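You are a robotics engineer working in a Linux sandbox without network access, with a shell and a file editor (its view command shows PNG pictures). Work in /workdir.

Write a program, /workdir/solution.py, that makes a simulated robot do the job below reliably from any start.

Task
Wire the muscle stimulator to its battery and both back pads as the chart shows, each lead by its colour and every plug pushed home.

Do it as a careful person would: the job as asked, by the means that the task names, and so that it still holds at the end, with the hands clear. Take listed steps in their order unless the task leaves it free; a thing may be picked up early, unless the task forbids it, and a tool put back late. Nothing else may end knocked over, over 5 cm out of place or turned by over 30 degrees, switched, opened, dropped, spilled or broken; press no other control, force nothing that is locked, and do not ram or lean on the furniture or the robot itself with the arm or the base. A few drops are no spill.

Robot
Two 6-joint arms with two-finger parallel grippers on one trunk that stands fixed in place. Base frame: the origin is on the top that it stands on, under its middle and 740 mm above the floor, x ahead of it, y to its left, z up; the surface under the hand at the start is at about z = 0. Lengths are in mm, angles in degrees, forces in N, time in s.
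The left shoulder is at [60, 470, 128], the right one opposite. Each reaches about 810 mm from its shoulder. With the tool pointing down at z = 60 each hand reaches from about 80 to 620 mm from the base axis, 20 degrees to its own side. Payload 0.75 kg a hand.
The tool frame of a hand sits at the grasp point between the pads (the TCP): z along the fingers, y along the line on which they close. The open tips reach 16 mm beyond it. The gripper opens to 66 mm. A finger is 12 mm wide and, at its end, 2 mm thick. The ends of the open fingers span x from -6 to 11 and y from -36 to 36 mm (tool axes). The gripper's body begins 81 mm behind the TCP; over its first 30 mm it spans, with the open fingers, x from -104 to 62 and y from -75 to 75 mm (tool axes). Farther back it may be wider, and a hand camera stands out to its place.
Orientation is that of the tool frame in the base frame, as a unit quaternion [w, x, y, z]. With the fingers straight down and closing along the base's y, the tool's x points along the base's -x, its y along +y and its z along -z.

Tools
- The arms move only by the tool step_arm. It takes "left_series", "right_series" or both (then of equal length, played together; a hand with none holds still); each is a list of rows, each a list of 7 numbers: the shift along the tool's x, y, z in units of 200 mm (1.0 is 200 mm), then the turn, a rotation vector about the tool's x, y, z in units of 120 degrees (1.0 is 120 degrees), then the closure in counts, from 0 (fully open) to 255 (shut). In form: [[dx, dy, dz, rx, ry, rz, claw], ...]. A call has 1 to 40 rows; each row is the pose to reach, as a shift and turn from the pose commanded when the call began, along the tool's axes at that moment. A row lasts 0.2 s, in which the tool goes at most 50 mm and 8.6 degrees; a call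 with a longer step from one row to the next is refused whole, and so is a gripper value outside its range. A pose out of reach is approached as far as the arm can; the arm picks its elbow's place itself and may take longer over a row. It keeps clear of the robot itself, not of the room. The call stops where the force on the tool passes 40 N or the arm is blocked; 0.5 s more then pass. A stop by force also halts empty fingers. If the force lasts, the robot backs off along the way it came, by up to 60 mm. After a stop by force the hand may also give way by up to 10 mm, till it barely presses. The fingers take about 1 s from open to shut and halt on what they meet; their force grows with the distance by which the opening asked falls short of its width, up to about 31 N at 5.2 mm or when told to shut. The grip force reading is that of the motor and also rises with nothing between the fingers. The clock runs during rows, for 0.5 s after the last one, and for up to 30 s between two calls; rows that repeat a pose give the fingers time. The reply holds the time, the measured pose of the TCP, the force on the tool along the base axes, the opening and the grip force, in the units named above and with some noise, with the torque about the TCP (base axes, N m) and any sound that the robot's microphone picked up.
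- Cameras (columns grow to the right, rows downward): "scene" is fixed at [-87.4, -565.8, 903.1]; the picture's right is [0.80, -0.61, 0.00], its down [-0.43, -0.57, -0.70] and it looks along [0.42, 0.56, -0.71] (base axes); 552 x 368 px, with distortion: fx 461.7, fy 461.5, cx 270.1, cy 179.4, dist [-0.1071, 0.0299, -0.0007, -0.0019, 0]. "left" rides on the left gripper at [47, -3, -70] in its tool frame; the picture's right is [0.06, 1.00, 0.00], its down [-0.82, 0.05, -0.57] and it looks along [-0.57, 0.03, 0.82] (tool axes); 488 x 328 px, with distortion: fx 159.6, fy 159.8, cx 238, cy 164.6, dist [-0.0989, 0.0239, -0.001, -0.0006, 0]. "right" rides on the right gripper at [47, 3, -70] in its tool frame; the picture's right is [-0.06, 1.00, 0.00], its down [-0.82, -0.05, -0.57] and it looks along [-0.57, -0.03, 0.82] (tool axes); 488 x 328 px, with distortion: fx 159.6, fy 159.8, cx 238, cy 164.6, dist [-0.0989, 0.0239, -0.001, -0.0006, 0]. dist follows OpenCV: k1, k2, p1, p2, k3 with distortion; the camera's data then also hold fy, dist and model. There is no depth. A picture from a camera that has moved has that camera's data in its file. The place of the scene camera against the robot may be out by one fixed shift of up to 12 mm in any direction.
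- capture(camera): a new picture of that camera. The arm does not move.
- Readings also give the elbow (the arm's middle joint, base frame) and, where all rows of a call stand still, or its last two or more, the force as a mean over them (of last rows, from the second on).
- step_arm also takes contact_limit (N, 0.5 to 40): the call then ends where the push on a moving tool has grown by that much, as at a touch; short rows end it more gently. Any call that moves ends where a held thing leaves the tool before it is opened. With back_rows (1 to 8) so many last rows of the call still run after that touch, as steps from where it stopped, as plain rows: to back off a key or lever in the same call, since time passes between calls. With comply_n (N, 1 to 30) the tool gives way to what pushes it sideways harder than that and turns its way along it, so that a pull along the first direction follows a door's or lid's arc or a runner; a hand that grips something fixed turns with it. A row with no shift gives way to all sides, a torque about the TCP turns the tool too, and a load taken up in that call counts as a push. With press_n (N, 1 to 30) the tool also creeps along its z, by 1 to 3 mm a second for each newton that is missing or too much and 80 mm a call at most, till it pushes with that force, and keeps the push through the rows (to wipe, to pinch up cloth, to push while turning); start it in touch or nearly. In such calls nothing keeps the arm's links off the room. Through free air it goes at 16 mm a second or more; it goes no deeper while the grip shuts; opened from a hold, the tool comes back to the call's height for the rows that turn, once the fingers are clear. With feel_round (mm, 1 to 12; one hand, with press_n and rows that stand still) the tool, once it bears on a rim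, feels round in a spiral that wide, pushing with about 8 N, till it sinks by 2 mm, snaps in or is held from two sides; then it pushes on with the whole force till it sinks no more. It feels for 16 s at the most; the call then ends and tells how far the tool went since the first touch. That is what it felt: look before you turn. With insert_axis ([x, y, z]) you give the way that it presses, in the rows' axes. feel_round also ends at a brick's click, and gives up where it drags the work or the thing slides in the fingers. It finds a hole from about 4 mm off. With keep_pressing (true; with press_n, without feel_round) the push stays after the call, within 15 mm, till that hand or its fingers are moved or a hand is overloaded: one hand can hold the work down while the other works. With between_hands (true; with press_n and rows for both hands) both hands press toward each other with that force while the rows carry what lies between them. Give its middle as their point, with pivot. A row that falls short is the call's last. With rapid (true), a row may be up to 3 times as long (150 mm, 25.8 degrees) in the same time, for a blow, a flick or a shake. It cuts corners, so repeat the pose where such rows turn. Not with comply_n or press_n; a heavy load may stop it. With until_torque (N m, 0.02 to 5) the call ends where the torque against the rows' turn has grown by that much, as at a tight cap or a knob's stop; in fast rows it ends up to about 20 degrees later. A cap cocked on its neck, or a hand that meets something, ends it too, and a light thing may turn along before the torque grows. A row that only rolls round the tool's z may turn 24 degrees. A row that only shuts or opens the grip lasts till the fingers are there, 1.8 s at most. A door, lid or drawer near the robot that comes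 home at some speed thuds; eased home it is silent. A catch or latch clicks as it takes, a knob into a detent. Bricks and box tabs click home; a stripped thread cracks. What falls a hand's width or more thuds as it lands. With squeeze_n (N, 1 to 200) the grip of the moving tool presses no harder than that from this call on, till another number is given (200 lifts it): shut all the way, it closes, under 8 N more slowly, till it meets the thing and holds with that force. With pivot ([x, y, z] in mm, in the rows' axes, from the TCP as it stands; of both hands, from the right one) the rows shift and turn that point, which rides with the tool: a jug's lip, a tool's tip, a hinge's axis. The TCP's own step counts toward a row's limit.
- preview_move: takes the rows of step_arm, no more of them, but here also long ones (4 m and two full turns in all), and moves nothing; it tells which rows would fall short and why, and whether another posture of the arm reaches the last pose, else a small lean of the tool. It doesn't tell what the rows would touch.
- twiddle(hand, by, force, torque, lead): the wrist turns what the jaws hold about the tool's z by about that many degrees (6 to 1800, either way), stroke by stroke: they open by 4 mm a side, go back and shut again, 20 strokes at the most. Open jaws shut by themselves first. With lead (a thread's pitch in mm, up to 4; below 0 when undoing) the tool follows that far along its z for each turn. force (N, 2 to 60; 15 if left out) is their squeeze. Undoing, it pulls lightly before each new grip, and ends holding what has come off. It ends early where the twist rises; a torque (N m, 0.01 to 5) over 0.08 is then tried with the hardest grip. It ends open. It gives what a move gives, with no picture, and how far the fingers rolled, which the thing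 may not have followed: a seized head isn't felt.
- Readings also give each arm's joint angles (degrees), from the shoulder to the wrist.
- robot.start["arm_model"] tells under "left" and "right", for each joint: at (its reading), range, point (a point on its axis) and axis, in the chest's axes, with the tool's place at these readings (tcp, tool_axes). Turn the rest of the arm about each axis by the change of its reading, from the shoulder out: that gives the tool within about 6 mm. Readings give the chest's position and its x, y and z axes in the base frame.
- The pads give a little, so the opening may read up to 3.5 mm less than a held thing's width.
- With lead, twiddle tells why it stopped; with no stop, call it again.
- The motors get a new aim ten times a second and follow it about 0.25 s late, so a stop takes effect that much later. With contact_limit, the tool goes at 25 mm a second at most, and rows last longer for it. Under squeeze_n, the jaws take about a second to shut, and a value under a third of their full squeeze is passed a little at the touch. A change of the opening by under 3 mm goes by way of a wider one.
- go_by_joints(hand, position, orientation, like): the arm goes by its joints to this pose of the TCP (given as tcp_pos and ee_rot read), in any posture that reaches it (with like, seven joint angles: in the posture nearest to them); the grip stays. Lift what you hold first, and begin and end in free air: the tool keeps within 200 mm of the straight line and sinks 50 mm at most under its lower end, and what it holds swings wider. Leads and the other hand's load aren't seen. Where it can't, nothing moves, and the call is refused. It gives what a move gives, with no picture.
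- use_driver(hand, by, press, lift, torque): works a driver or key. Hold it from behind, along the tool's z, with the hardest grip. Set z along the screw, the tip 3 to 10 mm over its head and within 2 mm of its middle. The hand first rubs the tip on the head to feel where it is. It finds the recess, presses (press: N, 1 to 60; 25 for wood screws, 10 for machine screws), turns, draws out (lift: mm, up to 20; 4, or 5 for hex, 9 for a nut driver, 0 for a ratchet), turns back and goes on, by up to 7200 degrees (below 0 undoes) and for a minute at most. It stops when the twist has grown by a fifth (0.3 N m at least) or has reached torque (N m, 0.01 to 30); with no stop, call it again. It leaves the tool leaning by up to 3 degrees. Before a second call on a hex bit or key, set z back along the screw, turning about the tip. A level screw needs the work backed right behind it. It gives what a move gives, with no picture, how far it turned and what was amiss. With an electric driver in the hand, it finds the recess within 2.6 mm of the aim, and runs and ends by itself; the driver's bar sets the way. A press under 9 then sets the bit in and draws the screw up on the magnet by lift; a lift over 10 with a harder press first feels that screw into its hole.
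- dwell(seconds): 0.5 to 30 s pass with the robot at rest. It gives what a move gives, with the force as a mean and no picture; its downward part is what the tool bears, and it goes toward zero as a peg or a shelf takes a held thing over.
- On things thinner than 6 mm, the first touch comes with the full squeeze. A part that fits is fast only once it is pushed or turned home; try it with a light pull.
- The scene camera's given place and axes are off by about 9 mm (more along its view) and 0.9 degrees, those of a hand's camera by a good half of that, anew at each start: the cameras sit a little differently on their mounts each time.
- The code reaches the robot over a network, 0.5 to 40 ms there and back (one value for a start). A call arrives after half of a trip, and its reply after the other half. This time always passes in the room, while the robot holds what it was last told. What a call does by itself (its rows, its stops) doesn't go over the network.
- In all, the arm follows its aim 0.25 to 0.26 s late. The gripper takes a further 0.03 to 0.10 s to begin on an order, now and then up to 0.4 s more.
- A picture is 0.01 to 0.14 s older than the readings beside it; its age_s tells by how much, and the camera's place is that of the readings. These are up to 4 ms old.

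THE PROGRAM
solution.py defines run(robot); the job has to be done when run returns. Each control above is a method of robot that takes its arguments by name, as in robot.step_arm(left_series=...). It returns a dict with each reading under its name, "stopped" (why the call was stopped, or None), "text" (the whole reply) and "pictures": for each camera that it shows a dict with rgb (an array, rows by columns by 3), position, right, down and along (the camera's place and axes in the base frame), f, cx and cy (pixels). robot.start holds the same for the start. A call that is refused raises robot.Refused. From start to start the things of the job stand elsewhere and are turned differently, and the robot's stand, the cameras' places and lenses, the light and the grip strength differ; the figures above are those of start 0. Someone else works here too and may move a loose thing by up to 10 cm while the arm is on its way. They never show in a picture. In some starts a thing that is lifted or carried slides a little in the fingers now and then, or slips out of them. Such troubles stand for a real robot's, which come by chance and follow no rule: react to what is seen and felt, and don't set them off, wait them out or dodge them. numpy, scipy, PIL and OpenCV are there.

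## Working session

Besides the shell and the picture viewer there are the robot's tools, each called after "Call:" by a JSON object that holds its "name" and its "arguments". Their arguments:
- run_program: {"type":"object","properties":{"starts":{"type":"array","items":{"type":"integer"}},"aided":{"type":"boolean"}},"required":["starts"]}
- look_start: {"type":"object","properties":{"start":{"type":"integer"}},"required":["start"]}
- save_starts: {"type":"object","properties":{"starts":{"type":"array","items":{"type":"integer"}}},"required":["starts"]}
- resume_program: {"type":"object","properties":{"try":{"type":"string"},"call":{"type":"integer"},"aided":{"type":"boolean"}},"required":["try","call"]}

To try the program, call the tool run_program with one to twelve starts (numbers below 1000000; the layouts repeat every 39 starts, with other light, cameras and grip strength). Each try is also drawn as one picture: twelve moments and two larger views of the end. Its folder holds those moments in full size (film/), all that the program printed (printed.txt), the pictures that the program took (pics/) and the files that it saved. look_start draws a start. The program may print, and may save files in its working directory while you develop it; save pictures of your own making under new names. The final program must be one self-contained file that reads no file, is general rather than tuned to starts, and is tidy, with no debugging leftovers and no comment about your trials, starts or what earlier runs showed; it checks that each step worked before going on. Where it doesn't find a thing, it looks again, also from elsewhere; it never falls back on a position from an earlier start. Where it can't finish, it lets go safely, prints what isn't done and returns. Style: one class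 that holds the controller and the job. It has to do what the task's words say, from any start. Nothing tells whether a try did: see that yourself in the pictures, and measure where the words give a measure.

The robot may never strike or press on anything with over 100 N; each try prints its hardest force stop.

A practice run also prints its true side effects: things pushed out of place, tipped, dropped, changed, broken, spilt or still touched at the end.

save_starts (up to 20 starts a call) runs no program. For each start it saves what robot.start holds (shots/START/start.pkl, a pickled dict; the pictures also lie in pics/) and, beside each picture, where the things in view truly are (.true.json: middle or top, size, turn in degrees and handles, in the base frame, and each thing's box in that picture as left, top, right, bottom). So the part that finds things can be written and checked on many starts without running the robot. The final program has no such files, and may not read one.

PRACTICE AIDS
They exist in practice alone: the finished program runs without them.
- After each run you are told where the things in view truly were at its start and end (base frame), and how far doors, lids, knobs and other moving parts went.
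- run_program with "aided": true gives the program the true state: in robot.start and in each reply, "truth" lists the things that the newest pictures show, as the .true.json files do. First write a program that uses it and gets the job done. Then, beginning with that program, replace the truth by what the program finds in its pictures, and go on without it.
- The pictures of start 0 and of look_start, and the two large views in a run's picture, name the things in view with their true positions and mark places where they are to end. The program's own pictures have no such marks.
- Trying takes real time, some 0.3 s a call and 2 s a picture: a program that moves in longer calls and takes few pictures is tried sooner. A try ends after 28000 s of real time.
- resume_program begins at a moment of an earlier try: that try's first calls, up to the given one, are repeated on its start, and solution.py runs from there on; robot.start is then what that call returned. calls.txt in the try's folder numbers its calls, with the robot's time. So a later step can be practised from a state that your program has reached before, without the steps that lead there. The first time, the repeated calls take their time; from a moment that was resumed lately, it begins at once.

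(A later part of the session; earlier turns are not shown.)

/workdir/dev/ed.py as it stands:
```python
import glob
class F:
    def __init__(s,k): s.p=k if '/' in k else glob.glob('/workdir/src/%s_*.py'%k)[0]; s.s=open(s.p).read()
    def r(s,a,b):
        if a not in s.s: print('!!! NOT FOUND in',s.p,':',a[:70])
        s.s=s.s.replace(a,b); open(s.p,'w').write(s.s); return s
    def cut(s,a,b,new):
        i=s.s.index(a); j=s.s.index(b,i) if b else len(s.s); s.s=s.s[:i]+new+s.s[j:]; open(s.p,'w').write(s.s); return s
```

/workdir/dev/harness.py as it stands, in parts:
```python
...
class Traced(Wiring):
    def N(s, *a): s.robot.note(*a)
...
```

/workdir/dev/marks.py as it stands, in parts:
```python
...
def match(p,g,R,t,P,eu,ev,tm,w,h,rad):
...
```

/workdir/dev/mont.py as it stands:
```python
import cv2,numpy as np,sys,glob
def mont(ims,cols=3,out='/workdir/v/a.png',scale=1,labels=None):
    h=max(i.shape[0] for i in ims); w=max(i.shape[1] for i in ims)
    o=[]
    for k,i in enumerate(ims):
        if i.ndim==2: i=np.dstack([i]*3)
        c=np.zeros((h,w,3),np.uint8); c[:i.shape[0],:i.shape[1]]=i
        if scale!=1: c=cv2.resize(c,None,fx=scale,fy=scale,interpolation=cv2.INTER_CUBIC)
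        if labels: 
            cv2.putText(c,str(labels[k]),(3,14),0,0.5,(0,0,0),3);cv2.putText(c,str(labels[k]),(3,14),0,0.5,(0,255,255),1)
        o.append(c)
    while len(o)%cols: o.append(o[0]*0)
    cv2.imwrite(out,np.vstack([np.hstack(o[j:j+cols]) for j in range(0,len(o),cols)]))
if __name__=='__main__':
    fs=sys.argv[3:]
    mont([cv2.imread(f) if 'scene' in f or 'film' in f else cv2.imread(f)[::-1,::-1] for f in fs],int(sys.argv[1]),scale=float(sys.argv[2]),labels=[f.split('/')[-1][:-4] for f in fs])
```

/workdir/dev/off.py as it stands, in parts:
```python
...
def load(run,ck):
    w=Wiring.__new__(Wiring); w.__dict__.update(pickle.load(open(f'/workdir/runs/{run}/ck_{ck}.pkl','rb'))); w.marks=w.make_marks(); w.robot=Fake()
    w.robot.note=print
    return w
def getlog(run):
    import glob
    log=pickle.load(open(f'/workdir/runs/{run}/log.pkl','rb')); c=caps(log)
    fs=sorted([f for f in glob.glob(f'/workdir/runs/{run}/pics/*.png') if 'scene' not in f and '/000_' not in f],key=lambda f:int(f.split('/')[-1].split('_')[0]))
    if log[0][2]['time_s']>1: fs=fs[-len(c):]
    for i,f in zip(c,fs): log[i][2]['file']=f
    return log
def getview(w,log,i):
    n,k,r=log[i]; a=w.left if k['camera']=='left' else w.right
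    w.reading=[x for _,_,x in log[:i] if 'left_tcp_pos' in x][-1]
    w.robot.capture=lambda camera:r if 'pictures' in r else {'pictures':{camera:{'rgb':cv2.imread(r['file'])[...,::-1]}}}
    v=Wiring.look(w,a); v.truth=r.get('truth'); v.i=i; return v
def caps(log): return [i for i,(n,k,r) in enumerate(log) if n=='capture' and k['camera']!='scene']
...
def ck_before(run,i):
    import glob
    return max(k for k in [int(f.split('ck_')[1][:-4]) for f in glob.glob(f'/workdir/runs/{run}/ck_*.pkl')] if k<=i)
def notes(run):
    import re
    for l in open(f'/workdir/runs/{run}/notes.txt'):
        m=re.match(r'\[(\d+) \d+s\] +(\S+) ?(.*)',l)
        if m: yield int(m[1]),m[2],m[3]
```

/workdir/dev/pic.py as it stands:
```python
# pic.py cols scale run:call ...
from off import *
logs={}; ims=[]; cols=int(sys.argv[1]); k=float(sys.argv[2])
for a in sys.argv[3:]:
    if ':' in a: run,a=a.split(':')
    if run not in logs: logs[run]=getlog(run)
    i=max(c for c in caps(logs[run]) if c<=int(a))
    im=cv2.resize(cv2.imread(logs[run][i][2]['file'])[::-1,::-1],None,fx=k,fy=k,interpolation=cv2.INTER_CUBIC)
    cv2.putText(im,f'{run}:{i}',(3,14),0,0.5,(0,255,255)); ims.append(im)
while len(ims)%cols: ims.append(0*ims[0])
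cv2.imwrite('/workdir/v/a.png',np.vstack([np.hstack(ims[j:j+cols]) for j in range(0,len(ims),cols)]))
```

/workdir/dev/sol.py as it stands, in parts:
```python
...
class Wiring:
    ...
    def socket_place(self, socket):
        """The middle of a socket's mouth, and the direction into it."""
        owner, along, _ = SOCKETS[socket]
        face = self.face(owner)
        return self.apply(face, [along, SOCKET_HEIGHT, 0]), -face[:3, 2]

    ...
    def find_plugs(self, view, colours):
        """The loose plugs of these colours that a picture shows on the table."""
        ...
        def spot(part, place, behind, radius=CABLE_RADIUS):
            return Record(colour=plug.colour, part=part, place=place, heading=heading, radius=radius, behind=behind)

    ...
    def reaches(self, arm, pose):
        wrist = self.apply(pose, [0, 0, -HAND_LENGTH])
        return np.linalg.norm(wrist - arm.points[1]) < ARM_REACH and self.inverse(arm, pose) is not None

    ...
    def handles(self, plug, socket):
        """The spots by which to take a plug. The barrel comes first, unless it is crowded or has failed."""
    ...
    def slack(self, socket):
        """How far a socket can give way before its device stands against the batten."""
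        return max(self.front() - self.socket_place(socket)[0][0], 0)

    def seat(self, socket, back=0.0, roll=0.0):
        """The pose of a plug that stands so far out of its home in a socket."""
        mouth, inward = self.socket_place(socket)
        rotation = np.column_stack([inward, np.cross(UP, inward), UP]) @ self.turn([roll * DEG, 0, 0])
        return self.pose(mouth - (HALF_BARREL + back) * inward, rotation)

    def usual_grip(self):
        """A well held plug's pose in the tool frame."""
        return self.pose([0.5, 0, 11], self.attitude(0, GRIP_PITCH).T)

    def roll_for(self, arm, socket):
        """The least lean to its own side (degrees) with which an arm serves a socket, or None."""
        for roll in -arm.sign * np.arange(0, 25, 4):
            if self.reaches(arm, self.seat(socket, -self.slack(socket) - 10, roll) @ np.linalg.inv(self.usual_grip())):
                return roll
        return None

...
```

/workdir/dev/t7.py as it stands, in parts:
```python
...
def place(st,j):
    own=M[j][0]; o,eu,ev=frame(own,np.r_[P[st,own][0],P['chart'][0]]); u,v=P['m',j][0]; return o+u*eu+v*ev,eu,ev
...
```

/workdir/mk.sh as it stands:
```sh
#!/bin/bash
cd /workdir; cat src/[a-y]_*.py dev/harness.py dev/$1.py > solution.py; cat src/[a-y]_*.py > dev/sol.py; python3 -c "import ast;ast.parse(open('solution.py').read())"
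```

Call:
{"name": "run_program", "arguments": {"starts": [130,131,132,133,134,135,136,137,138,139,140,141]}}

```text
start 130: the program ran to its end; ended at 572 s after 521 calls; force stops 0; side effects: none; picture: runs/027_start130/film.png
truly, at the start (base frame, mm): green lead middle [253.0, 192.0, 3.0]; green plug middle [270.0, 456.0, 8.0], turned -3.0 degrees; green plug middle [234.0, -71.0, 8.0], turned 174.0 degrees; red lead middle [218.0, 77.0, 3.0]; red plug middle [186.0, 339.0, 8.0], turned 175.0 degrees; red plug middle [249.0, -185.0, 8.0], turned 168.0 degrees; black lead middle [267.0, -30.0, 3.0]; black plug middle [277.0, 231.0, 8.0], turned -1.0 degrees; black plug middle [256.0, -292.0, 8.0], turned 177.0 degrees; blue lead middle [320.0, -19.0, 3.0]; blue plug middle [323.0, 244.0, 8.0], turned 178.0 degrees; blue plug middle [318.0, -282.0, 8.0], turned -8.0 degrees; yellow lead middle [318.0, 63.0, 3.0]; yellow plug middle [349.0, 316.0, 8.0], turned 175.0 degrees; yellow plug middle [183.0, -104.0, 8.0], turned -87.0 degrees; battery box middle [443.0, 173.0, 40.0], turned -90.0 degrees
truly, at the end (base frame, mm): green lead middle [313.0, -99.0, 26.0]; green plug middle [400.0, -58.0, 40.0], turned -90.0 degrees; red lead middle [288.0, 148.0, 16.0]; red plug middle [423.0, 280.0, 40.0], turned -87.0 degrees; red plug middle [402.0, 38.0, 40.0], turned -92.0 degrees; black lead middle [293.0, 63.0, 17.0]; black plug middle [379.0, 173.0, 40.0], turned 89.0 degrees; black plug middle [400.0, 86.0, 40.0], turned 90.0 degrees; blue lead middle [328.0, -119.0, 19.0]; blue plug middle [400.0, -106.0, 40.0], turned 89.0 degrees; blue plug middle [400.0, -212.0, 40.0], turned 94.0 degrees; yellow lead middle [328.0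, 142.0, 16.0]; yellow plug middle [422.0, 340.0, 40.0], turned -92.0 degrees; yellow plug middle [401.0, -10.0, 40.0], turned -90.0 degrees; ridged roller middle [295.0, -424.0, 24.0], turned -90.0 degrees; smooth roller middle [295.0, -480.0, 24.0], turned -90.0 degrees
All ten plugs are home.

start 131: the program ran to its end; ended at 625 s after 579 calls; force stops 0; side effects: none; picture: runs/027_start131/film.png
truly, at the start (base frame, mm): green lead middle [170.0, 98.0, 3.0]; green plug middle [146.0, 361.0, 8.0], turned 6.0 degrees; green plug middle [191.0, -165.0, 8.0], turned -176.0 degrees; red lead middle [233.0, 30.0, 3.0]; red plug middle [231.0, 294.0, 8.0], turned 130.0 degrees; red plug middle [235.0, -234.0, 8.0], turned 164.0 degrees; black lead middle [286.0, 51.0, 3.0]; black plug middle [285.0, 313.0, 8.0], turned 1.0 degrees; black plug middle [284.0, -211.0, 8.0], turned 179.0 degrees; blue lead middle [359.0, 134.0, 3.0]; blue plug middle [360.0, 394.0, 8.0], turned 0.0 degrees; blue plug middle [339.0, -124.0, 8.0], turned 173.0 degrees; yellow lead middle [362.0, -57.0, 3.0]; yellow plug middle [379.0, 203.0, 8.0], turned 179.0 degrees; yellow plug middle [348.0, -317.0, 8.0], turned -3.0 degrees; battery box middle [471.0, 177.0, 40.0], turned -93.0 degrees
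truly, at the end (base frame, mm): green lead middle [316.0, -105.0, 16.0]; green plug middle [423.0, -54.0, 40.0], turned -90.0 degrees; green plug middle [423.0, -259.0, 40.0], turned -94.0 degrees; red lead middle [289.0, 168.0, 13.0]; red plug middle [405.0, 291.0, 40.0], turned -5.0 degrees; red plug middle [424.0, 42.0, 40.0], turned -92.0 degrees; black lead middle [295.0, 103.0, 17.0]; black plug middle [406.0, 181.0, 41.0], turned 87.0 degrees; black plug middle [421.0, 90.0, 40.0], turned -91.0 degrees; blue lead middle [346.0, -85.0, 25.0]; blue plug middle [424.0, -102.0, 40.0], turned 90.0 degrees; blue plug middle [424.0, -199.0, 40.0], turned 90.0 degrees; yellow lead middle [328.0, 146.0, 23.0]; yellow plug middle [404.0, 350.0, 40.0], turned 92.0 degrees; yellow plug middle [424.0, -6.0, 40.0], turned 89.0 degrees; ridged roller middle [295.0, -424.0, 24.0], turned -90.0 degrees
Setback: the yellow plug is not where it was seen.
All ten plugs are home.

start 132: the program ran to its end; ended at 628 s after 584 calls; force stops 0; side effects: none; picture: runs/027_start132/film.png
truly, at the start (base frame, mm): green lead middle [192.0, -2.0, 3.0]; green plug middle [174.0, 262.0, 8.0], turned 5.0 degrees; green plug middle [209.0, -265.0, 8.0], turned -177.0 degrees; red lead middle [222.0, 100.0, 3.0]; red plug middle [199.0, 363.0, 8.0], turned 135.0 degrees; red plug middle [245.0, -163.0, 8.0], turned 168.0 degrees; black lead middle [290.0, 86.0, 3.0]; black plug middle [281.0, 347.0, 8.0], turned 3.0 degrees; black plug middle [298.0, -176.0, 8.0], turned -179.0 degrees; blue lead middle [336.0, -72.0, 3.0]; blue plug middle [307.0, 190.0, 8.0], turned -174.0 degrees; blue plug middle [366.0, -335.0, 8.0], turned 7.0 degrees; yellow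 lead middle [373.0, 102.0, 3.0]; yellow plug middle [368.0, 366.0, 8.0], turned -180.0 degrees; yellow plug middle [380.0, -162.0, 8.0], turned 2.0 degrees; battery box middle [466.0, 176.0, 40.0], turned -88.0 degrees
truly, at the end (base frame, mm): green lead middle [287.0, -142.0, 17.0]; green plug middle [424.0, -54.0, 40.0], turned -89.0 degrees; green plug middle [409.0, -262.0, 40.0], turned -91.0 degrees; red lead middle [297.0, 134.0, 15.0]; red plug middle [423.0, 42.0, 40.0], turned -90.0 degrees; black lead middle [294.0, 100.0, 17.0]; black plug middle [402.0, 174.0, 40.0], turned -88.0 degrees; black plug middle [421.0, 90.0, 40.0], turned -89.0 degrees; blue lead middle [317.0, -81.0, 17.0]; blue plug middle [424.0, -102.0, 40.0], turned -90.0 degrees; blue plug middle [407.0, -202.0, 40.0], turned -89.0 degrees; yellow lead middle [313.0, 164.0, 14.0]; yellow plug middle [404.0, 348.0, 40.0], turned 89.0 degrees; yellow plug middle [423.0, -6.0, 40.0], turned 92.0 degrees; ridged roller middle [295.0, -424.0, 24.0], turned -90.0 degrees; smooth roller middle [295.0, -480.0, 24.0], turned -90.0 degrees
Setback: another lead was caught in the fingers.
Setback: another lead was caught in the fingers.
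All ten plugs are home.

start 133: the program ran to its end; ended at 613 s after 568 calls; force stops 0; side effects: none; picture: runs/027_start133/film.png
truly, at the start (base frame, mm): green lead middle [161.0, 54.0, 3.0]; green plug middle [220.0, 311.0, 8.0], turned -12.0 degrees; green plug middle [99.0, -203.0, 8.0], turned 166.0 degrees; red lead middle [298.0, 19.0, 3.0]; red plug middle [320.0, 267.0, 8.0], turned -15.0 degrees; red plug middle [294.0, -233.0, 8.0], turned 171.0 degrees; black lead middle [299.0, 181.0, 3.0]; black plug middle [304.0, 436.0, 8.0], turned 169.0 degrees; black plug middle [283.0, -72.0, 8.0], turned 159.0 degrees; blue lead middle [336.0, 118.0, 3.0]; blue plug middle [337.0, 382.0, 8.0], turned 179.0 degrees; blue plug middle [336.0, -146.0, 8.0], turned 2.0 degrees; yellow lead middle [399.0, 132.0, 3.0]; yellow plug middle [408.0, 396.0, 8.0], turned 177.0 degrees; yellow plug middle [391.0, -132.0, 8.0], turned -1.0 degrees; cork pad middle [455.0, -430.0, 14.0], turned -90.0 degrees
truly, at the end (base frame, mm): green lead middle [280.0, -59.0, 18.0]; green plug middle [409.0, 40.0, 40.0], turned -85.0 degrees; green plug middle [416.0, -163.0, 40.0], turned -88.0 degrees; red lead middle [307.0, 243.0, 21.0]; red plug middle [423.0, 380.0, 40.0], turned 90.0 degrees; red plug middle [403.0, 136.0, 40.0], turned -87.0 degrees; black lead middle [297.0, 219.0, 24.0]; black plug middle [420.0, 278.0, 41.0], turned -93.0 degrees; black plug middle [398.0, 184.0, 40.0], turned -86.0 degrees; blue lead middle [325.0, 8.0, 17.0]; blue plug middle [412.0, -7.0, 40.0], turned 87.0 degrees; blue plug middle [412.0, -103.0, 40.0], turned 95.0 degrees; yellow lead middle [332.0, 244.0, 15.0]; yellow plug middle [424.0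, 440.0, 40.0], turned -91.0 degrees; yellow plug middle [406.0, 88.0, 40.0], turned 94.0 degrees; ball roller middle [295.0, -437.0, 24.0], turned -90.0 degrees
Setback: the yellow plug is not in the fingers.
All ten plugs are home.

start 134: the program ran to its end; ended at 569 s after 527 calls; force stops 0; side effects: none; picture: runs/027_start134/film.png
truly, at the start (base frame, mm): green lead middle [198.0, 129.0, 3.0]; green plug middle [194.0, 393.0, 8.0], turned 2.0 degrees; green plug middle [201.0, -135.0, 8.0], turned 180.0 degrees; red lead middle [257.0, 25.0, 3.0]; red plug middle [260.0, 289.0, 8.0], turned 129.0 degrees; red plug middle [253.0, -239.0, 8.0], turned 163.0 degrees; black lead middle [299.0, 110.0, 3.0]; black plug middle [295.0, 372.0, 8.0], turned 2.0 degrees; black plug middle [300.0, -152.0, 8.0], turned 180.0 degrees; blue lead middle [332.0, 35.0, 3.0]; blue plug middle [335.0, 299.0, 8.0], turned 179.0 degrees; blue plug middle [332.0, -229.0, 8.0], turned 1.0 degrees; yellow lead middle [401.0, 65.0, 3.0]; yellow plug middle [402.0, 329.0, 8.0], turned 179.0 degrees; yellow plug middle [402.0, -199.0, 8.0], turned 1.0 degrees; muscle stimulator middle [465.0, -7.0, 43.0], turned -86.0 degrees
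truly, at the end (base frame, mm): green lead middle [283.0, -145.0, 16.0]; green plug middle [405.0, -59.0, 40.0], turned -85.0 degrees; green plug middle [422.0, -259.0, 40.0], turned -92.0 degrees; red lead middle [286.0, 153.0, 14.0]; red plug middle [422.0, 280.0, 40.0], turned -86.0 degrees; red plug middle [399.0, 36.0, 40.0], turned -86.0 degrees; black lead middle [281.0, 136.0, 22.0]; black plug middle [406.0, 173.0, 40.0], turned -87.0 degrees; black plug middle [394.0, 84.0, 40.0], turned -87.0 degrees; blue lead middle [318.0, -94.0, 16.0]; blue plug middle [409.0, -107.0, 40.0], turned 94.0 degrees; blue plug middle [423.0, -199.0, 40.0], turned 90.0 degrees; yellow lead middle [325.0, 148.0, 15.0]; yellow plug middle [423.0, 340.0, 40.0], turned -90.0 degrees; yellow plug middle [403.0, -12.0, 40.0], turned 95.0 degrees; ridged roller middle [295.0, -424.0, 24.0], turned -90.0 degrees
All ten plugs are home.

start 135: the program ran to its end; ended at 549 s after 521 calls; force stops 0; side effects: none; picture: runs/027_start135/film.png
truly, at the start (base frame, mm): green lead middle [120.0, 18.0, 3.0]; green plug middle [146.0, 281.0, 8.0], turned -5.0 degrees; green plug middle [92.0, -244.0, 8.0], turned 173.0 degrees; red lead middle [176.0, -89.0, 3.0]; red plug middle [182.0, 175.0, 8.0], turned 128.0 degrees; red plug middle [170.0, -353.0, 8.0], turned 162.0 degrees; black lead middle [233.0, 11.0, 3.0]; black plug middle [233.0, 273.0, 8.0], turned 1.0 degrees; black plug middle [230.0, -250.0, 8.0], turned 179.0 degrees; blue lead middle [279.0, -47.0, 3.0]; blue plug middle [285.0, 217.0, 8.0], turned 178.0 degrees; blue plug middle [275.0, -311.0, 8.0], turned 0.0 degrees; yellow lead middle [322.0, 44.0, 3.0]; yellow plug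 middle [323.0, 308.0, 8.0], turned 179.0 degrees; yellow plug middle [323.0, -220.0, 8.0], turned 1.0 degrees; cork pad middle [405.0, -500.0, 14.0], turned -90.0 degrees
truly, at the end (base frame, mm): green lead middle [238.0, -178.0, 18.0]; green plug middle [373.0, -104.0, 40.0], turned -89.0 degrees; green plug middle [360.0, -306.0, 40.0], turned -90.0 degrees; red lead middle [235.0, 119.0, 16.0]; red plug middle [351.0, 235.0, 40.0], turned -170.0 degrees; red plug middle [374.0, -8.0, 40.0], turned 141.0 degrees; black lead middle [243.0, 68.0, 17.0]; black plug middle [370.0, 128.0, 40.0], turned 89.0 degrees; black plug middle [370.0, 40.0, 40.0], turned -95.0 degrees; blue lead middle [242.0, -173.0, 16.0]; blue plug middle [373.0, -152.0, 40.0], turned -90.0 degrees; blue plug middle [362.0, -246.0, 40.0], turned -91.0 degrees; yellow lead middle [263.0, 107.0, 14.0]; yellow plug middle [353.0, 295.0, 40.0], turned -87.0 degrees; yellow plug middle [373.0, -56.0, 40.0], turned 93.0 degrees; ridged roller middle [245.0, -474.0, 24.0], turned -90.0 degrees
All ten plugs are home.

start 136: the program ran to its end; ended at 577 s after 525 calls; force stops 0; side effects: none; picture: runs/027_start136/film.png
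truly, at the start (base frame, mm): green lead middle [218.0, 51.0, 3.0]; green plug middle [230.0, 314.0, 8.0], turned -1.0 degrees; green plug middle [210.0, -213.0, 8.0], turned 176.0 degrees; red lead middle [229.0, 56.0, 3.0]; red plug middle [179.0, 314.0, 8.0], turned -170.0 degrees; red plug middle [279.0, -203.0, 8.0], turned 11.0 degrees; black lead middle [298.0, 197.0, 3.0]; black plug middle [309.0, 459.0, 8.0], turned -2.0 degrees; black plug middle [284.0, -64.0, 8.0], turned 176.0 degrees; blue lead middle [318.0, 83.0, 3.0]; blue plug middle [321.0, 347.0, 8.0], turned 179.0 degrees; blue plug middle [316.0, -181.0, 8.0], turned 0.0 degrees; yellow lead middle [362.0, 134.0, 3.0]; yellow plug middle [360.0, 398.0, 8.0], turned 180.0 degrees; yellow plug middle [366.0, -130.0, 8.0], turned 2.0 degrees; cork pad middle [455.0, -430.0, 14.0], turned -90.0 degrees
truly, at the end (base frame, mm): green lead middle [287.0, -43.0, 16.0]; green plug middle [423.0, 46.0, 40.0], turned -87.0 degrees; green plug middle [411.0, -161.0, 40.0], turned -94.0 degrees; red lead middle [300.0, 233.0, 17.0]; red plug middle [408.0, 386.0, 40.0], turned -90.0 degrees; red plug middle [423.0, 142.0, 40.0], turned -90.0 degrees; black lead middle [302.0, 232.0, 21.0]; black plug middle [420.0, 278.0, 41.0], turned -91.0 degrees; black plug middle [420.0, 189.0, 40.0], turned -91.0 degrees; blue lead middle [311.0, 10.0, 16.0]; blue plug middle [423.0, -2.0, 40.0], turned -82.0 degrees; blue plug middle [410.0, -101.0, 40.0], turned -89.0 degrees; yellow lead middle [314.0, 257.0, 15.0]; yellow plug middle [408.0, 446.0, 40.0], turned -89.0 degrees; yellow plug middle [423.0, 94.0, 40.0], turned -91.0 degrees; ball roller middle [295.0, -437.0, 24.0], turned -90.0 degrees
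Setback: socket 2 is out of reach.
All ten plugs are home.

start 137: the program ran to its end; ended at 612 s after 576 calls; force stops 0; side effects: none; picture: runs/027_start137/film.png
truly, at the start (base frame, mm): green lead middle [174.0, 35.0, 3.0]; green plug middle [207.0, -227.0, 8.0], turned -174.0 degrees; red lead middle [219.0, -43.0, 3.0]; red plug middle [223.0, 221.0, 8.0], turned 178.0 degrees; red plug middle [216.0, -307.0, 8.0], turned 0.0 degrees; black lead middle [255.0, 41.0, 3.0]; black plug middle [228.0, 301.0, 8.0], turned 6.0 degrees; black plug middle [278.0, -220.0, 8.0], turned -175.0 degrees; blue lead middle [323.0, -57.0, 3.0]; blue plug middle [329.0, 207.0, 8.0], turned 178.0 degrees; blue plug middle [318.0, -321.0, 8.0], turned 0.0 degrees; yellow lead middle [356.0, 105.0, 3.0]; yellow plug middle [341.0, 368.0, 8.0], turned -177.0 degrees; yellow plug middle [373.0, -159.0, 8.0], turned 4.0 degrees; muscle stimulator middle [476.0, -10.0, 43.0], turned -88.0 degrees; battery box middle [485.0, 178.0, 40.0], turned -90.0 degrees
truly, at the end (base frame, mm): green lead middle [277.0, -146.0, 17.0]; green plug middle [417.0, -61.0, 40.0], turned -85.0 degrees; green plug middle [396.0, -274.0, 40.0], turned -98.0 degrees; red lead middle [290.0, 165.0, 16.0]; red plug middle [421.0, 278.0, 40.0], turned 87.0 degrees; red plug middle [412.0, 34.0, 40.0], turned -161.0 degrees; black lead middle [294.0, 102.0, 19.0]; black plug middle [421.0, 178.0, 40.0], turned -90.0 degrees; black plug middle [408.0, 82.0, 40.0], turned -87.0 degrees; blue lead middle [283.0, -135.0, 16.0]; blue plug middle [420.0, -109.0, 40.0], turned -87.0 degrees; blue plug middle [398.0, -214.0, 40.0], turned -91.0 degrees; yellow lead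 middle [316.0, 160.0, 14.0]; yellow plug middle [422.0, 338.0, 40.0], turned -83.0 degrees; yellow plug middle [415.0, -13.0, 40.0], turned 95.0 degrees; ridged roller middle [295.0, -424.0, 24.0], turned -90.0 degrees
All ten plugs are home.

start 138: the program ran to its end; ended at 526 s after 509 calls; force stops 0; side effects: none; picture: runs/027_start138/film.png
truly, at the start (base frame, mm): green lead middle [185.0, -39.0, 3.0]; green plug middle [202.0, 225.0, 8.0], turned -3.0 degrees; green plug middle [166.0, -302.0, 8.0], turned 175.0 degrees; red lead middle [273.0, -36.0, 3.0]; red plug middle [253.0, 227.0, 8.0], turned 4.0 degrees; red plug middle [292.0, -297.0, 8.0], turned -177.0 degrees; black lead middle [269.0, 96.0, 3.0]; black plug middle [264.0, 357.0, 8.0], turned 2.0 degrees; black plug middle [262.0, -165.0, 8.0], turned 179.0 degrees; blue lead middle [325.0, -2.0, 3.0]; blue plug middle [310.0, 262.0, 8.0], turned -177.0 degrees; blue plug middle [343.0, -265.0, 8.0], turned 4.0 degrees; yellow lead middle [348.0, 96.0, 3.0]; yellow plug middle [337.0, 360.0, 8.0], turned -178.0 degrees; yellow plug middle [361.0, -168.0, 8.0], turned 4.0 degrees; left back pad middle [467.0, 328.0, 48.0], turned -80.0 degrees
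truly, at the end (base frame, mm): green lead middle [292.0, -144.0, 17.0]; green plug middle [424.0, -54.0, 40.0], turned -89.0 degrees; red lead middle [301.0, 146.0, 20.0]; red plug middle [418.0, 295.0, 40.0], turned 97.0 degrees; red plug middle [424.0, 42.0, 40.0], turned -90.0 degrees; black lead middle [296.0, 124.0, 19.0]; black plug middle [419.0, 180.0, 40.0], turned 87.0 degrees; black plug middle [421.0, 90.0, 40.0], turned -92.0 degrees; blue lead middle [349.0, -88.0, 15.0]; blue plug middle [424.0, -102.0, 40.0], turned 90.0 degrees; blue plug middle [423.0, -200.0, 40.0], turned 90.0 degrees; yellow lead middle [318.0, 157.0, 14.0]; yellow plug middle [411.0, 354.0, 40.0], turned -81.0 degrees; yellow plug middle [424.0, -6.0, 40.0], turned 95.0 degrees; ridged roller middle [295.0, -424.0, 24.0], turned -90.0 degrees; smooth roller middle [295.0, -480.0, 24.0], turned -90.0 degrees
All ten plugs are home.

start 139: the program ran to its end; ended at 685 s after 637 calls; force stops 0; side effects: none; picture: runs/027_start139/film.png
truly, at the start (base frame, mm): green lead middle [163.0, 107.0, 3.0]; green plug middle [187.0, 370.0, 8.0], turned -5.0 degrees; green plug middle [137.0, -155.0, 8.0], turned 174.0 degrees; red lead middle [235.0, -36.0, 3.0]; red plug middle [227.0, 228.0, 8.0], turned 131.0 degrees; red plug middle [242.0, -300.0, 8.0], turned 165.0 degrees; black lead middle [295.0, 100.0, 3.0]; black plug middle [286.0, 361.0, 8.0], turned 3.0 degrees; black plug middle [301.0, -162.0, 8.0], turned -179.0 degrees; blue lead middle [349.0, 33.0, 3.0]; blue plug middle [333.0, 278.0, 8.0], turned -22.0 degrees; blue plug middle [385.0, -217.0, 8.0], turned -180.0 degrees; yellow lead middle [362.0, 140.0, 3.0]; yellow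 plug middle [345.0, 399.0, 8.0], turned 2.0 degrees; yellow plug middle [360.0, -118.0, 8.0], turned -174.0 degrees; battery box middle [485.0, 228.0, 40.0], turned -90.0 degrees
truly, at the end (base frame, mm): green lead middle [292.0, -97.0, 16.0]; green plug middle [423.0, -4.0, 40.0], turned -89.0 degrees; green plug middle [421.0, -214.0, 40.0], turned -90.0 degrees; red lead middle [316.0, 173.0, 20.0]; red plug middle [423.0, 330.0, 40.0], turned 90.0 degrees; red plug middle [423.0, 92.0, 40.0], turned 90.0 degrees; black lead middle [304.0, 158.0, 18.0]; black plug middle [420.0, 228.0, 41.0], turned 91.0 degrees; black plug middle [421.0, 140.0, 40.0], turned 92.0 degrees; blue lead middle [339.0, -22.0, 18.0]; blue plug middle [422.0, -52.0, 40.0], turned -87.0 degrees; blue plug middle [416.0, -155.0, 40.0], turned 93.0 degrees; yellow lead middle [336.0, 186.0, 19.0]; yellow plug middle [422.0, 390.0, 40.0], turned 90.0 degrees; yellow plug middle [423.0, 44.0, 40.0], turned 90.0 degrees; smooth roller middle [295.0, -430.0, 24.0], turned -90.0 degrees
Setback: the yellow plug is not in the fingers.
Setback: the yellow plug is not in the fingers.
All ten plugs are home.

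start 140: the program ran to its end; ended at 576 s after 582 calls; force stops 0; side effects: none; picture: runs/027_start140/film.png
truly, at the start (base frame, mm): green lead middle [213.0, 152.0, 3.0]; green plug middle [262.0, 412.0, 8.0], turned -10.0 degrees; green plug middle [161.0, -106.0, 8.0], turned 168.0 degrees; red lead middle [219.0, -93.0, 3.0]; red plug middle [224.0, 171.0, 8.0], turned 148.0 degrees; red plug middle [213.0, -357.0, 8.0], turned 161.0 degrees; black lead middle [281.0, 49.0, 3.0]; black plug middle [280.0, 311.0, 8.0], turned 1.0 degrees; black plug middle [279.0, -213.0, 8.0], turned 179.0 degrees; blue lead middle [365.0, -8.0, 3.0]; blue plug middle [352.0, 255.0, 8.0], turned -178.0 degrees; blue plug middle [380.0, -272.0, 8.0], turned 4.0 degrees; yellow lead middle [385.0, 108.0, 3.0]; yellow plug middle [381.0, 372.0, 8.0], turned 180.0 degrees; yellow plug middle [394.0, -156.0, 8.0], turned 0.0 degrees; muscle stimulator middle [467.0, -11.0, 43.0], turned -91.0 degrees
truly, at the end (base frame, mm): green lead middle [285.0, -139.0, 17.0]; green plug middle [403.0, -58.0, 40.0], turned -91.0 degrees; green plug middle [424.0, -260.0, 40.0], turned -89.0 degrees; red lead middle [289.0, 143.0, 18.0]; red plug middle [423.0, 281.0, 40.0], turned 90.0 degrees; red plug middle [405.0, 38.0, 40.0], turned -92.0 degrees; black lead middle [289.0, 117.0, 18.0]; black plug middle [406.0, 171.0, 41.0], turned 91.0 degrees; black plug middle [405.0, 86.0, 40.0], turned -90.0 degrees; blue lead middle [339.0, -106.0, 17.0]; blue plug middle [403.0, -106.0, 40.0], turned 89.0 degrees; blue plug middle [423.0, -200.0, 40.0], turned 90.0 degrees; yellow lead middle [313.0, 161.0, 13.0]; yellow plug middle [422.0, 341.0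, 40.0], turned 80.0 degrees; yellow plug middle [404.0, -10.0, 40.0], turned 89.0 degrees; ridged roller middle [295.0, -424.0, 24.0], turned -90.0 degrees
All ten plugs are home.

start 141: the program ran to its end; ended at 576 s after 534 calls; force stops 0; side effects: none; picture: runs/027_start141/film.png
truly, at the start (base frame, mm): green lead middle [220.0, 102.0, 3.0]; green plug middle [193.0, 364.0, 8.0], turned 8.0 degrees; green plug middle [304.0, -142.0, 8.0], turned -140.0 degrees; red lead middle [208.0, -10.0, 3.0]; red plug middle [188.0, 253.0, 8.0], turned -177.0 degrees; red plug middle [229.0, -273.0, 8.0], turned 6.0 degrees; black lead middle [318.0, 157.0, 3.0]; black plug middle [354.0, 410.0, 8.0], turned 176.0 degrees; black plug middle [184.0, -30.0, 8.0], turned -70.0 degrees; blue lead middle [352.0, -69.0, 4.0]; blue plug middle [359.0, 196.0, 8.0], turned 3.0 degrees; blue plug middle [332.0, -332.0, 8.0], turned -6.0 degrees; yellow lead middle [352.0, 36.0, 3.0]; yellow plug middle [386.0, 298.0, 8.0], turned 170.0 degrees; yellow plug middle [301.0, -222.0, 8.0], turned -13.0 degrees; muscle stimulator middle [476.0, -8.0, 43.0], turned -87.0 degrees
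truly, at the end (base frame, mm): green lead middle [290.0, -144.0, 16.0]; green plug middle [417.0, -60.0, 40.0], turned -85.0 degrees; green plug middle [424.0, -260.0, 40.0], turned -90.0 degrees; red lead middle [290.0, 160.0, 15.0]; red plug middle [423.0, 281.0, 40.0], turned -91.0 degrees; red plug middle [412.0, 36.0, 40.0], turned -88.0 degrees; black lead middle [347.0, 160.0, 19.0]; black plug middle [418.0, 182.0, 40.0], turned -93.0 degrees; black plug middle [406.0, 84.0, 40.0], turned 93.0 degrees; blue lead middle [314.0, -117.0, 19.0]; blue plug middle [419.0, -107.0, 40.0], turned -87.0 degrees; blue plug middle [424.0, -200.0, 40.0], turned -90.0 degrees; yellow lead middle [338.0, 144.0, 17.0]; yellow plug middle [424.0, 341.0, 40.0], turned -94.0 degrees; yellow plug middle [414.0, -12.0, 40.0], turned 95.0 degrees; ridged roller middle [295.0, -424.0, 24.0], turned -90.0 degrees
All ten plugs are home.
```

```bash
cd /workdir/runs; grep -c TAUT 027_*/notes.txt | grep -v ":0"; cat 027_*/notes.txt | grep " pull " | sort -k4,4gr | head -5 | cut -c1-90; cat 027_*/notes.txt | grep -c " pull "; for r in 027_start132 027_start133 027_start136 027_start139; do echo == $r; grep -v "settle\|checkpoint\|in reach" $r/notes.txt | grep -B5 "SETBACK" | cut -c1-130; done
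```

```text
027_start131/notes.txt:1
[446 1055s]     pull 0.74 lag 2.68 give 0.92 span 193 [320 119 156]
[386 872s]     pull 0.26 lag 2.81 give 3.15 span 280 [366 400 124]
[385 868s]     pull -0.06 lag 1.82 give 3.13 span 270 [362 387 124]
[307 747s]     pull -0.26 lag 1.07 give 3.6 span 324 [364 310 117]
[449 1079s]     pull -0.27 lag 1.39 give 2.29 span 216 [247 115 108]
149
== 027_start132
[146 367s]   grip [  1.68 -12.07] [4.2 0.  0. ] 0.13 15.4
[146 367s]   snags [  0 217   0   0  12] True
[148 376s]   grip [  1.68 -12.07] [ 12.5   0.  -29. ] 0.28 15.1
[148 376s]   snags [  0 202   0   0   0] True
[154 407s]   saw black(296,-178 h285 s0.68 c1.0)
[154 407s] SETBACK another lead was caught in the fingers
--
[239 609s]   grip [  0.72 -12.31] [-3.6  0.   0. ] 0.17 14.9
[239 610s]   snags [  0 229   0   0   0] True
[241 619s]   grip [  0.72 -12.31] [-3.2  0.   0. ] 0.21 14.9
[241 619s]   snags [  0 222   0   0  37] True
[247 647s]   saw red(248,-157 h-84 s0.67 c0.0)
[247 647s] SETBACK another lead was caught in the fingers
== 027_start133
[412 919s]   saw yellow(381,396 h91 s0.88 c2.0)
[412 919s] take yellow(382,365 h91) cable 31 crowd 0.0 apart left False 0 0 -16
[419 953s]   closed 7.0 4.4 [377.94 362.78  19.46] [-9.6, -0.7, 19.7] 200
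[420 957s] step_arm SAYS ['stopped in row 4 (left hand): the held thing left the tool; the commanded pose is now the measured one'
[426 964s]   saw yellow(381,396 h91 s0.86 c1.8)
[426 964s] SETBACK the yellow plug is not in the fingers
== 027_start136
[38 96s]   closed 14.7 8.1 [ 364.15 -129.32   20.43] [-2.1, -1.9, 1.6] 8
[40 101s]   grip [  0.55 -10.54] [0.6 0.  0. ] 0.34 14.7
[40 101s]   snags [0 0 0 0 0] False
[41 102s]   closed 14.3 29.1 [ 364.92 -110.36  110.91] [3.4, 5.0, -2.7]
[44 119s]   refresh stimulator True [ 0.36  0.47 -0.03] 3
[44 119s] SETBACK socket 2 is out of reach
== 027_start139
[97 244s] take yellow(365,-119 h-92) top 0 crowd 0.0 NEAR right False 0 0 0
[102 251s]   saw yellow(364,-119 h-92 s0.86 c0.4)
[106 266s]   closed 12.4 7.3 [ 362.96 -117.11   27.24] [-3.9, -3.5, 10.4] 8
[107 270s] step_arm SAYS ['stopped in row 4 (right hand): the held thing left the tool; the commanded pose is now the measured one
[113 278s]   saw yellow(363,-120 h-92 s0.89 c0.5)
[113 278s] SETBACK the yellow plug is not in the fingers
--
[115 281s]   saw yellow(363,-119 h-92 s0.89 c0.4)
[115 281s] take yellow(363,-119 h-92) barrel 0 crowd 0.39 NEAR right True 0 15 0
[119 288s]   saw yellow(362,-117 h-92 s0.80 c0.4)
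[125 310s]   closed 7.8 12.1 [ 364.28 -109.21   30.68] [1.3, 4.8, 16.6] 8
[130 318s]   saw yellow(364,-118 h-94 s0.87 c0.4)
[130 318s] SETBACK the yellow plug is not in the fingers
```

```bash
cd /workdir/dev; grep "take\|lay" ../runs/027_start132/notes.txt | head -12 | cut -c1-110; python3 pic.py 3 1 027_start132:132 027_start132:140 027_start132:148 027_start132:225 027_start132:233 027_start132:241 027_start133:412 027_start133:426 027_start139:119
```

```text
[28 86s] take yellow(382,-152 h-89) barrel 0 crowd 0.0 apart right True 0 15 8
[71 175s] take blue(305,191 h97) barrel 0 crowd 0.0 apart left False 0 15 0
[82 207s] lay left [274. -52.]
[91 236s] take blue(276,-49 h-49) barrel 0 crowd 0.0 NEAR right True 0 15 0
[131 322s] take black(300,-170 h-89) barrel 0 crowd 0.53 NEAR right False 0 15 0
[156 410s] take black(296,-177 h281) top 0 crowd 0.0 NEAR right False 0 0 0
[174 463s] lay right [274.     5.66]
[184 496s] take black(270,1 h73) barrel 0 crowd 0.0 apart left True 0 15 -8
[223 568s] take red(246,-158 h278) top 0 crowd 0.0 NEAR right False 0 0 0
[249 650s] take red(248,-156 h-83) barrel 0 crowd 0.0 apart right True 0 15 0
[297 769s] take green(172,260 h95) barrel 0 crowd 0.0 apart left True 0 15 0
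[352 897s] take yellow(365,385 h96) barrel 0 crowd 0.0 apart left True 0 15 -8
```

View /workdir/v/a.png

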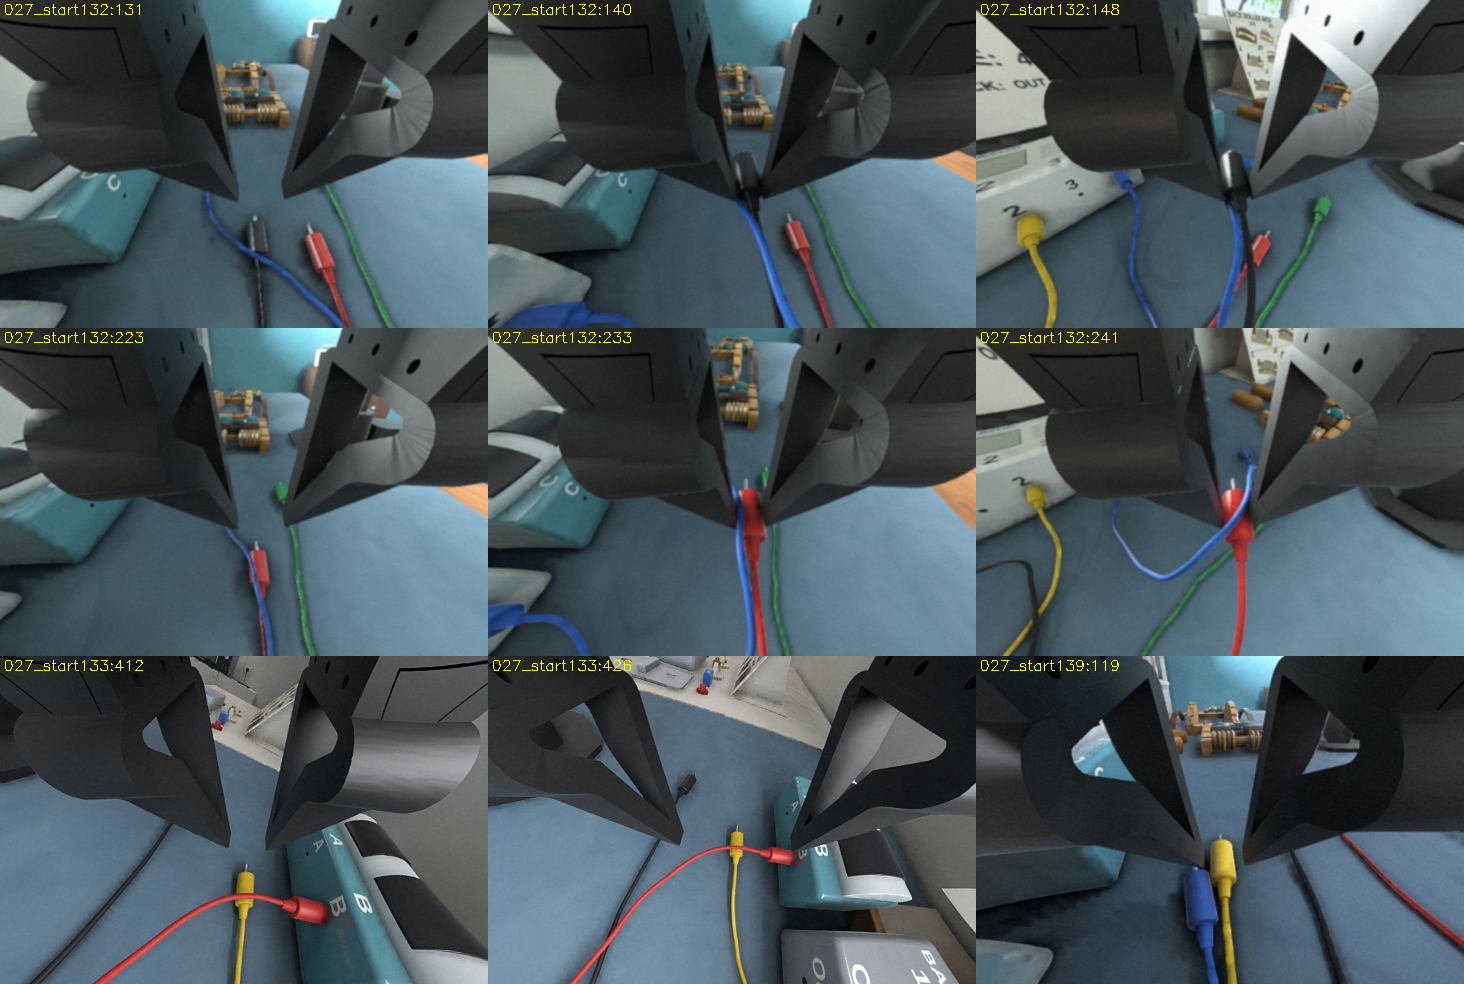

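```bash
cd /workdir/dev; cat > /tmp/e7.py <<'EOF'
import sys; sys.path.insert(0, '/workdir/dev')
from ed import F
F('a').r('FREE_TRAIL = 2.0', 'FREE_TRAIL = 2.6')
F('f').cut('    def roll_for(', '    # ------------------------------------------------------------------ taking', '''    def roll_for(self, arm, socket, spare=7):
        """The least lean to its own side (degrees) with which an arm reaches that far beyond a socket, or None."""
        back = -self.slack(socket) - spare
        for roll in -arm.sign * np.arange(0, 25, 4):
            if self.reaches(arm, self.seat(socket, back, roll) @ np.linalg.inv(self.usual_grip())):
                return roll
        return None

    def servers(self, socket):
        """The arms that can plug into a socket, the nearer one first."""
        across = self.socket_place(socket)[0][1]
        return [arm for arm in sorted(self.arms, key=lambda arm: -arm.sign * across)
                if self.roll_for(arm, socket, spare=10) is not None]

''')
F('e').r('''        crowding = 2 * over + min(5 * min(beside), 1) if spot.part == "top" else 10 * over + max(beside)
        return crowding, near.sum() < 5
''', '''        crowding = 2 * over + min(5 * min(beside), 1) if spot.part == "top" else 10 * over + max(beside)
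        other_plug = cv2.erode(np.uint8(near[:, :length]), np.ones((10, 10), np.uint8), borderValue=0).any()
        return crowding + other_plug, near.sum() < 5
''').r('''"""How much stray cable lies on and beside a spot where fingers would close, and whether none is near."""''',
'''"""How much of other leads lies on and beside a spot where fingers would close, and whether none is near."""''')
EOF
python3 /tmp/e7.py; cd ..; ./mk.sh x3; cd dev; cat > t83.py <<'EOF'
from off import *
import glob, re
n = 0
for run in sorted(glob.glob('../runs/027_*') + glob.glob('../runs/020_*') + glob.glob('../runs/019_*')):
    run = run.split('/')[-1]; log = getlog(run); N = list(notes(run))
    for k, (i, what, rest) in enumerate(N):
        if what == 'take' and 'NEAR' in rest and (' top ' in rest or ' barrel ' in rest):
            w = load(run, ck_before(run, i)); c = max(c for c in caps(log) if c <= i); v = getview(w, log, c)
            m = re.match(r'(\w+)\((-?\d+),(-?\d+)', rest); ps = w.find_plugs(v, [m[1]])
            if not ps: continue
            p = min(ps, key=lambda p: np.hypot(p.place[0] - int(m[2]), p.place[1] - int(m[3]))); n += 1
            old = float(rest.split('crowd ')[1].split()[0]); new = p.handles[0].crowding if ' top ' in rest else p.crowding
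            nxt = next((r[:40] for _, wh, r in N[k:] if wh in ('SETBACK', '==')), '')
            if new > old + 0.7 or 'not in the f' in nxt: print(run, c, rest[:50], round(new, 2), '|', nxt[:30])
print(n)
EOF
python3 t83.py
```

```text
019_start22 100 yellow(364,-119 h-90) top 0 crowd 0.0 NEAR right F 1.0 | the yellow plug is not in the 
019_start22 118 yellow(363,-119 h-89) barrel 0 crowd 0.43 NEAR rig 0.43 | the yellow plug is not in the 
020_start129 432 black(274,138 h52) top 0 crowd 0.0 NEAR left False 1.0 | NEXT B ['red(264,168 h85 s0.83
027_start139 97 yellow(365,-119 h-92) top 0 crowd 0.0 NEAR right F 1.0 | the yellow plug is not in the 
027_start139 115 yellow(363,-119 h-92) barrel 0 crowd 0.39 NEAR rig 0.39 | the yellow plug is not in the 
101
```

```bash
cd /workdir; sed -i 's/np.ones((10, 10), np.uint8), borderValue=0/np.ones((9, 7), np.uint8), borderValue=0/' src/e_plugs.py; ./mk.sh x3; cd dev; python3 t83.py; python3 pic.py 3 1 019_start22:118 027_start139:115 020_start129:432
```

```text
019_start22 100 yellow(364,-119 h-90) top 0 crowd 0.0 NEAR right F 1.0 | the yellow plug is not in the 
019_start22 118 yellow(363,-119 h-89) barrel 0 crowd 0.43 NEAR rig 1.43 | the yellow plug is not in the 
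019_start35 73 blue(299,234 h104) top 0 crowd 0.0 NEAR left False 1.0 | NEXT 4 ['blue(288,-18 h-45 s0.
020_start129 432 black(274,138 h52) top 0 crowd 0.0 NEAR left False 1.0 | NEXT B ['red(264,168 h85 s0.83
027_start139 97 yellow(365,-119 h-92) top 0 crowd 0.0 NEAR right F 1.0 | the yellow plug is not in the 
027_start139 115 yellow(363,-119 h-92) barrel 0 crowd 0.39 NEAR rig 0.39 | the yellow plug is not in the 
101
```

View /workdir/v/a.png

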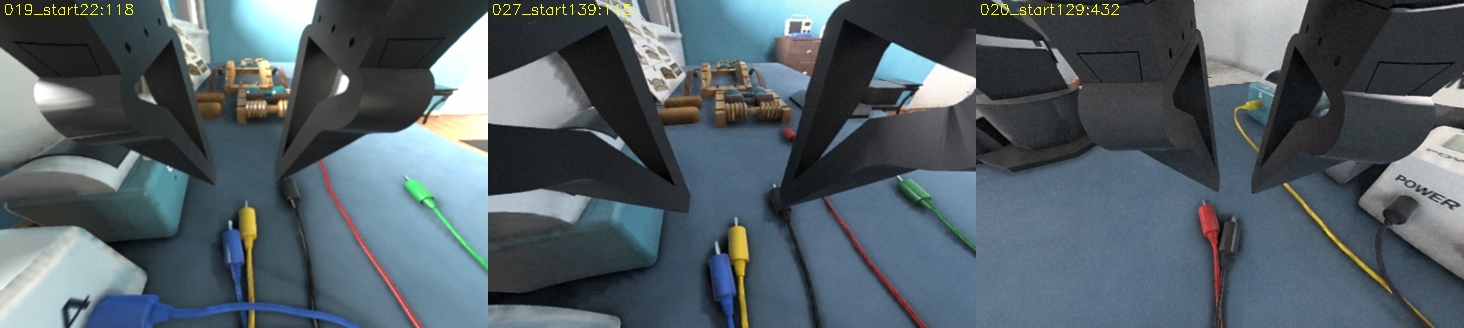

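```bash
cd /workdir; wc -l src/*.py; cat mk.sh; ls runs | tail -15
```

```text
  123 src/a_head.py
  108 src/b_geom.py
  193 src/c_arm.py
  321 src/d_see.py
  255 src/e_plugs.py
  529 src/f_hand.py
  252 src/g_job.py
    4 src/z_run.py
 1785 total
#!/bin/bash
cd /workdir; cat src/[a-y]_*.py dev/harness.py dev/$1.py > solution.py; cat src/[a-y]_*.py > dev/sol.py; python3 -c "import ast;ast.parse(open('solution.py').read())"
024_start126
025_start126
026_start126
027_start130
027_start131
027_start132
027_start133
027_start134
027_start135
027_start136
027_start137
027_start138
027_start139
027_start140
027_start141
```

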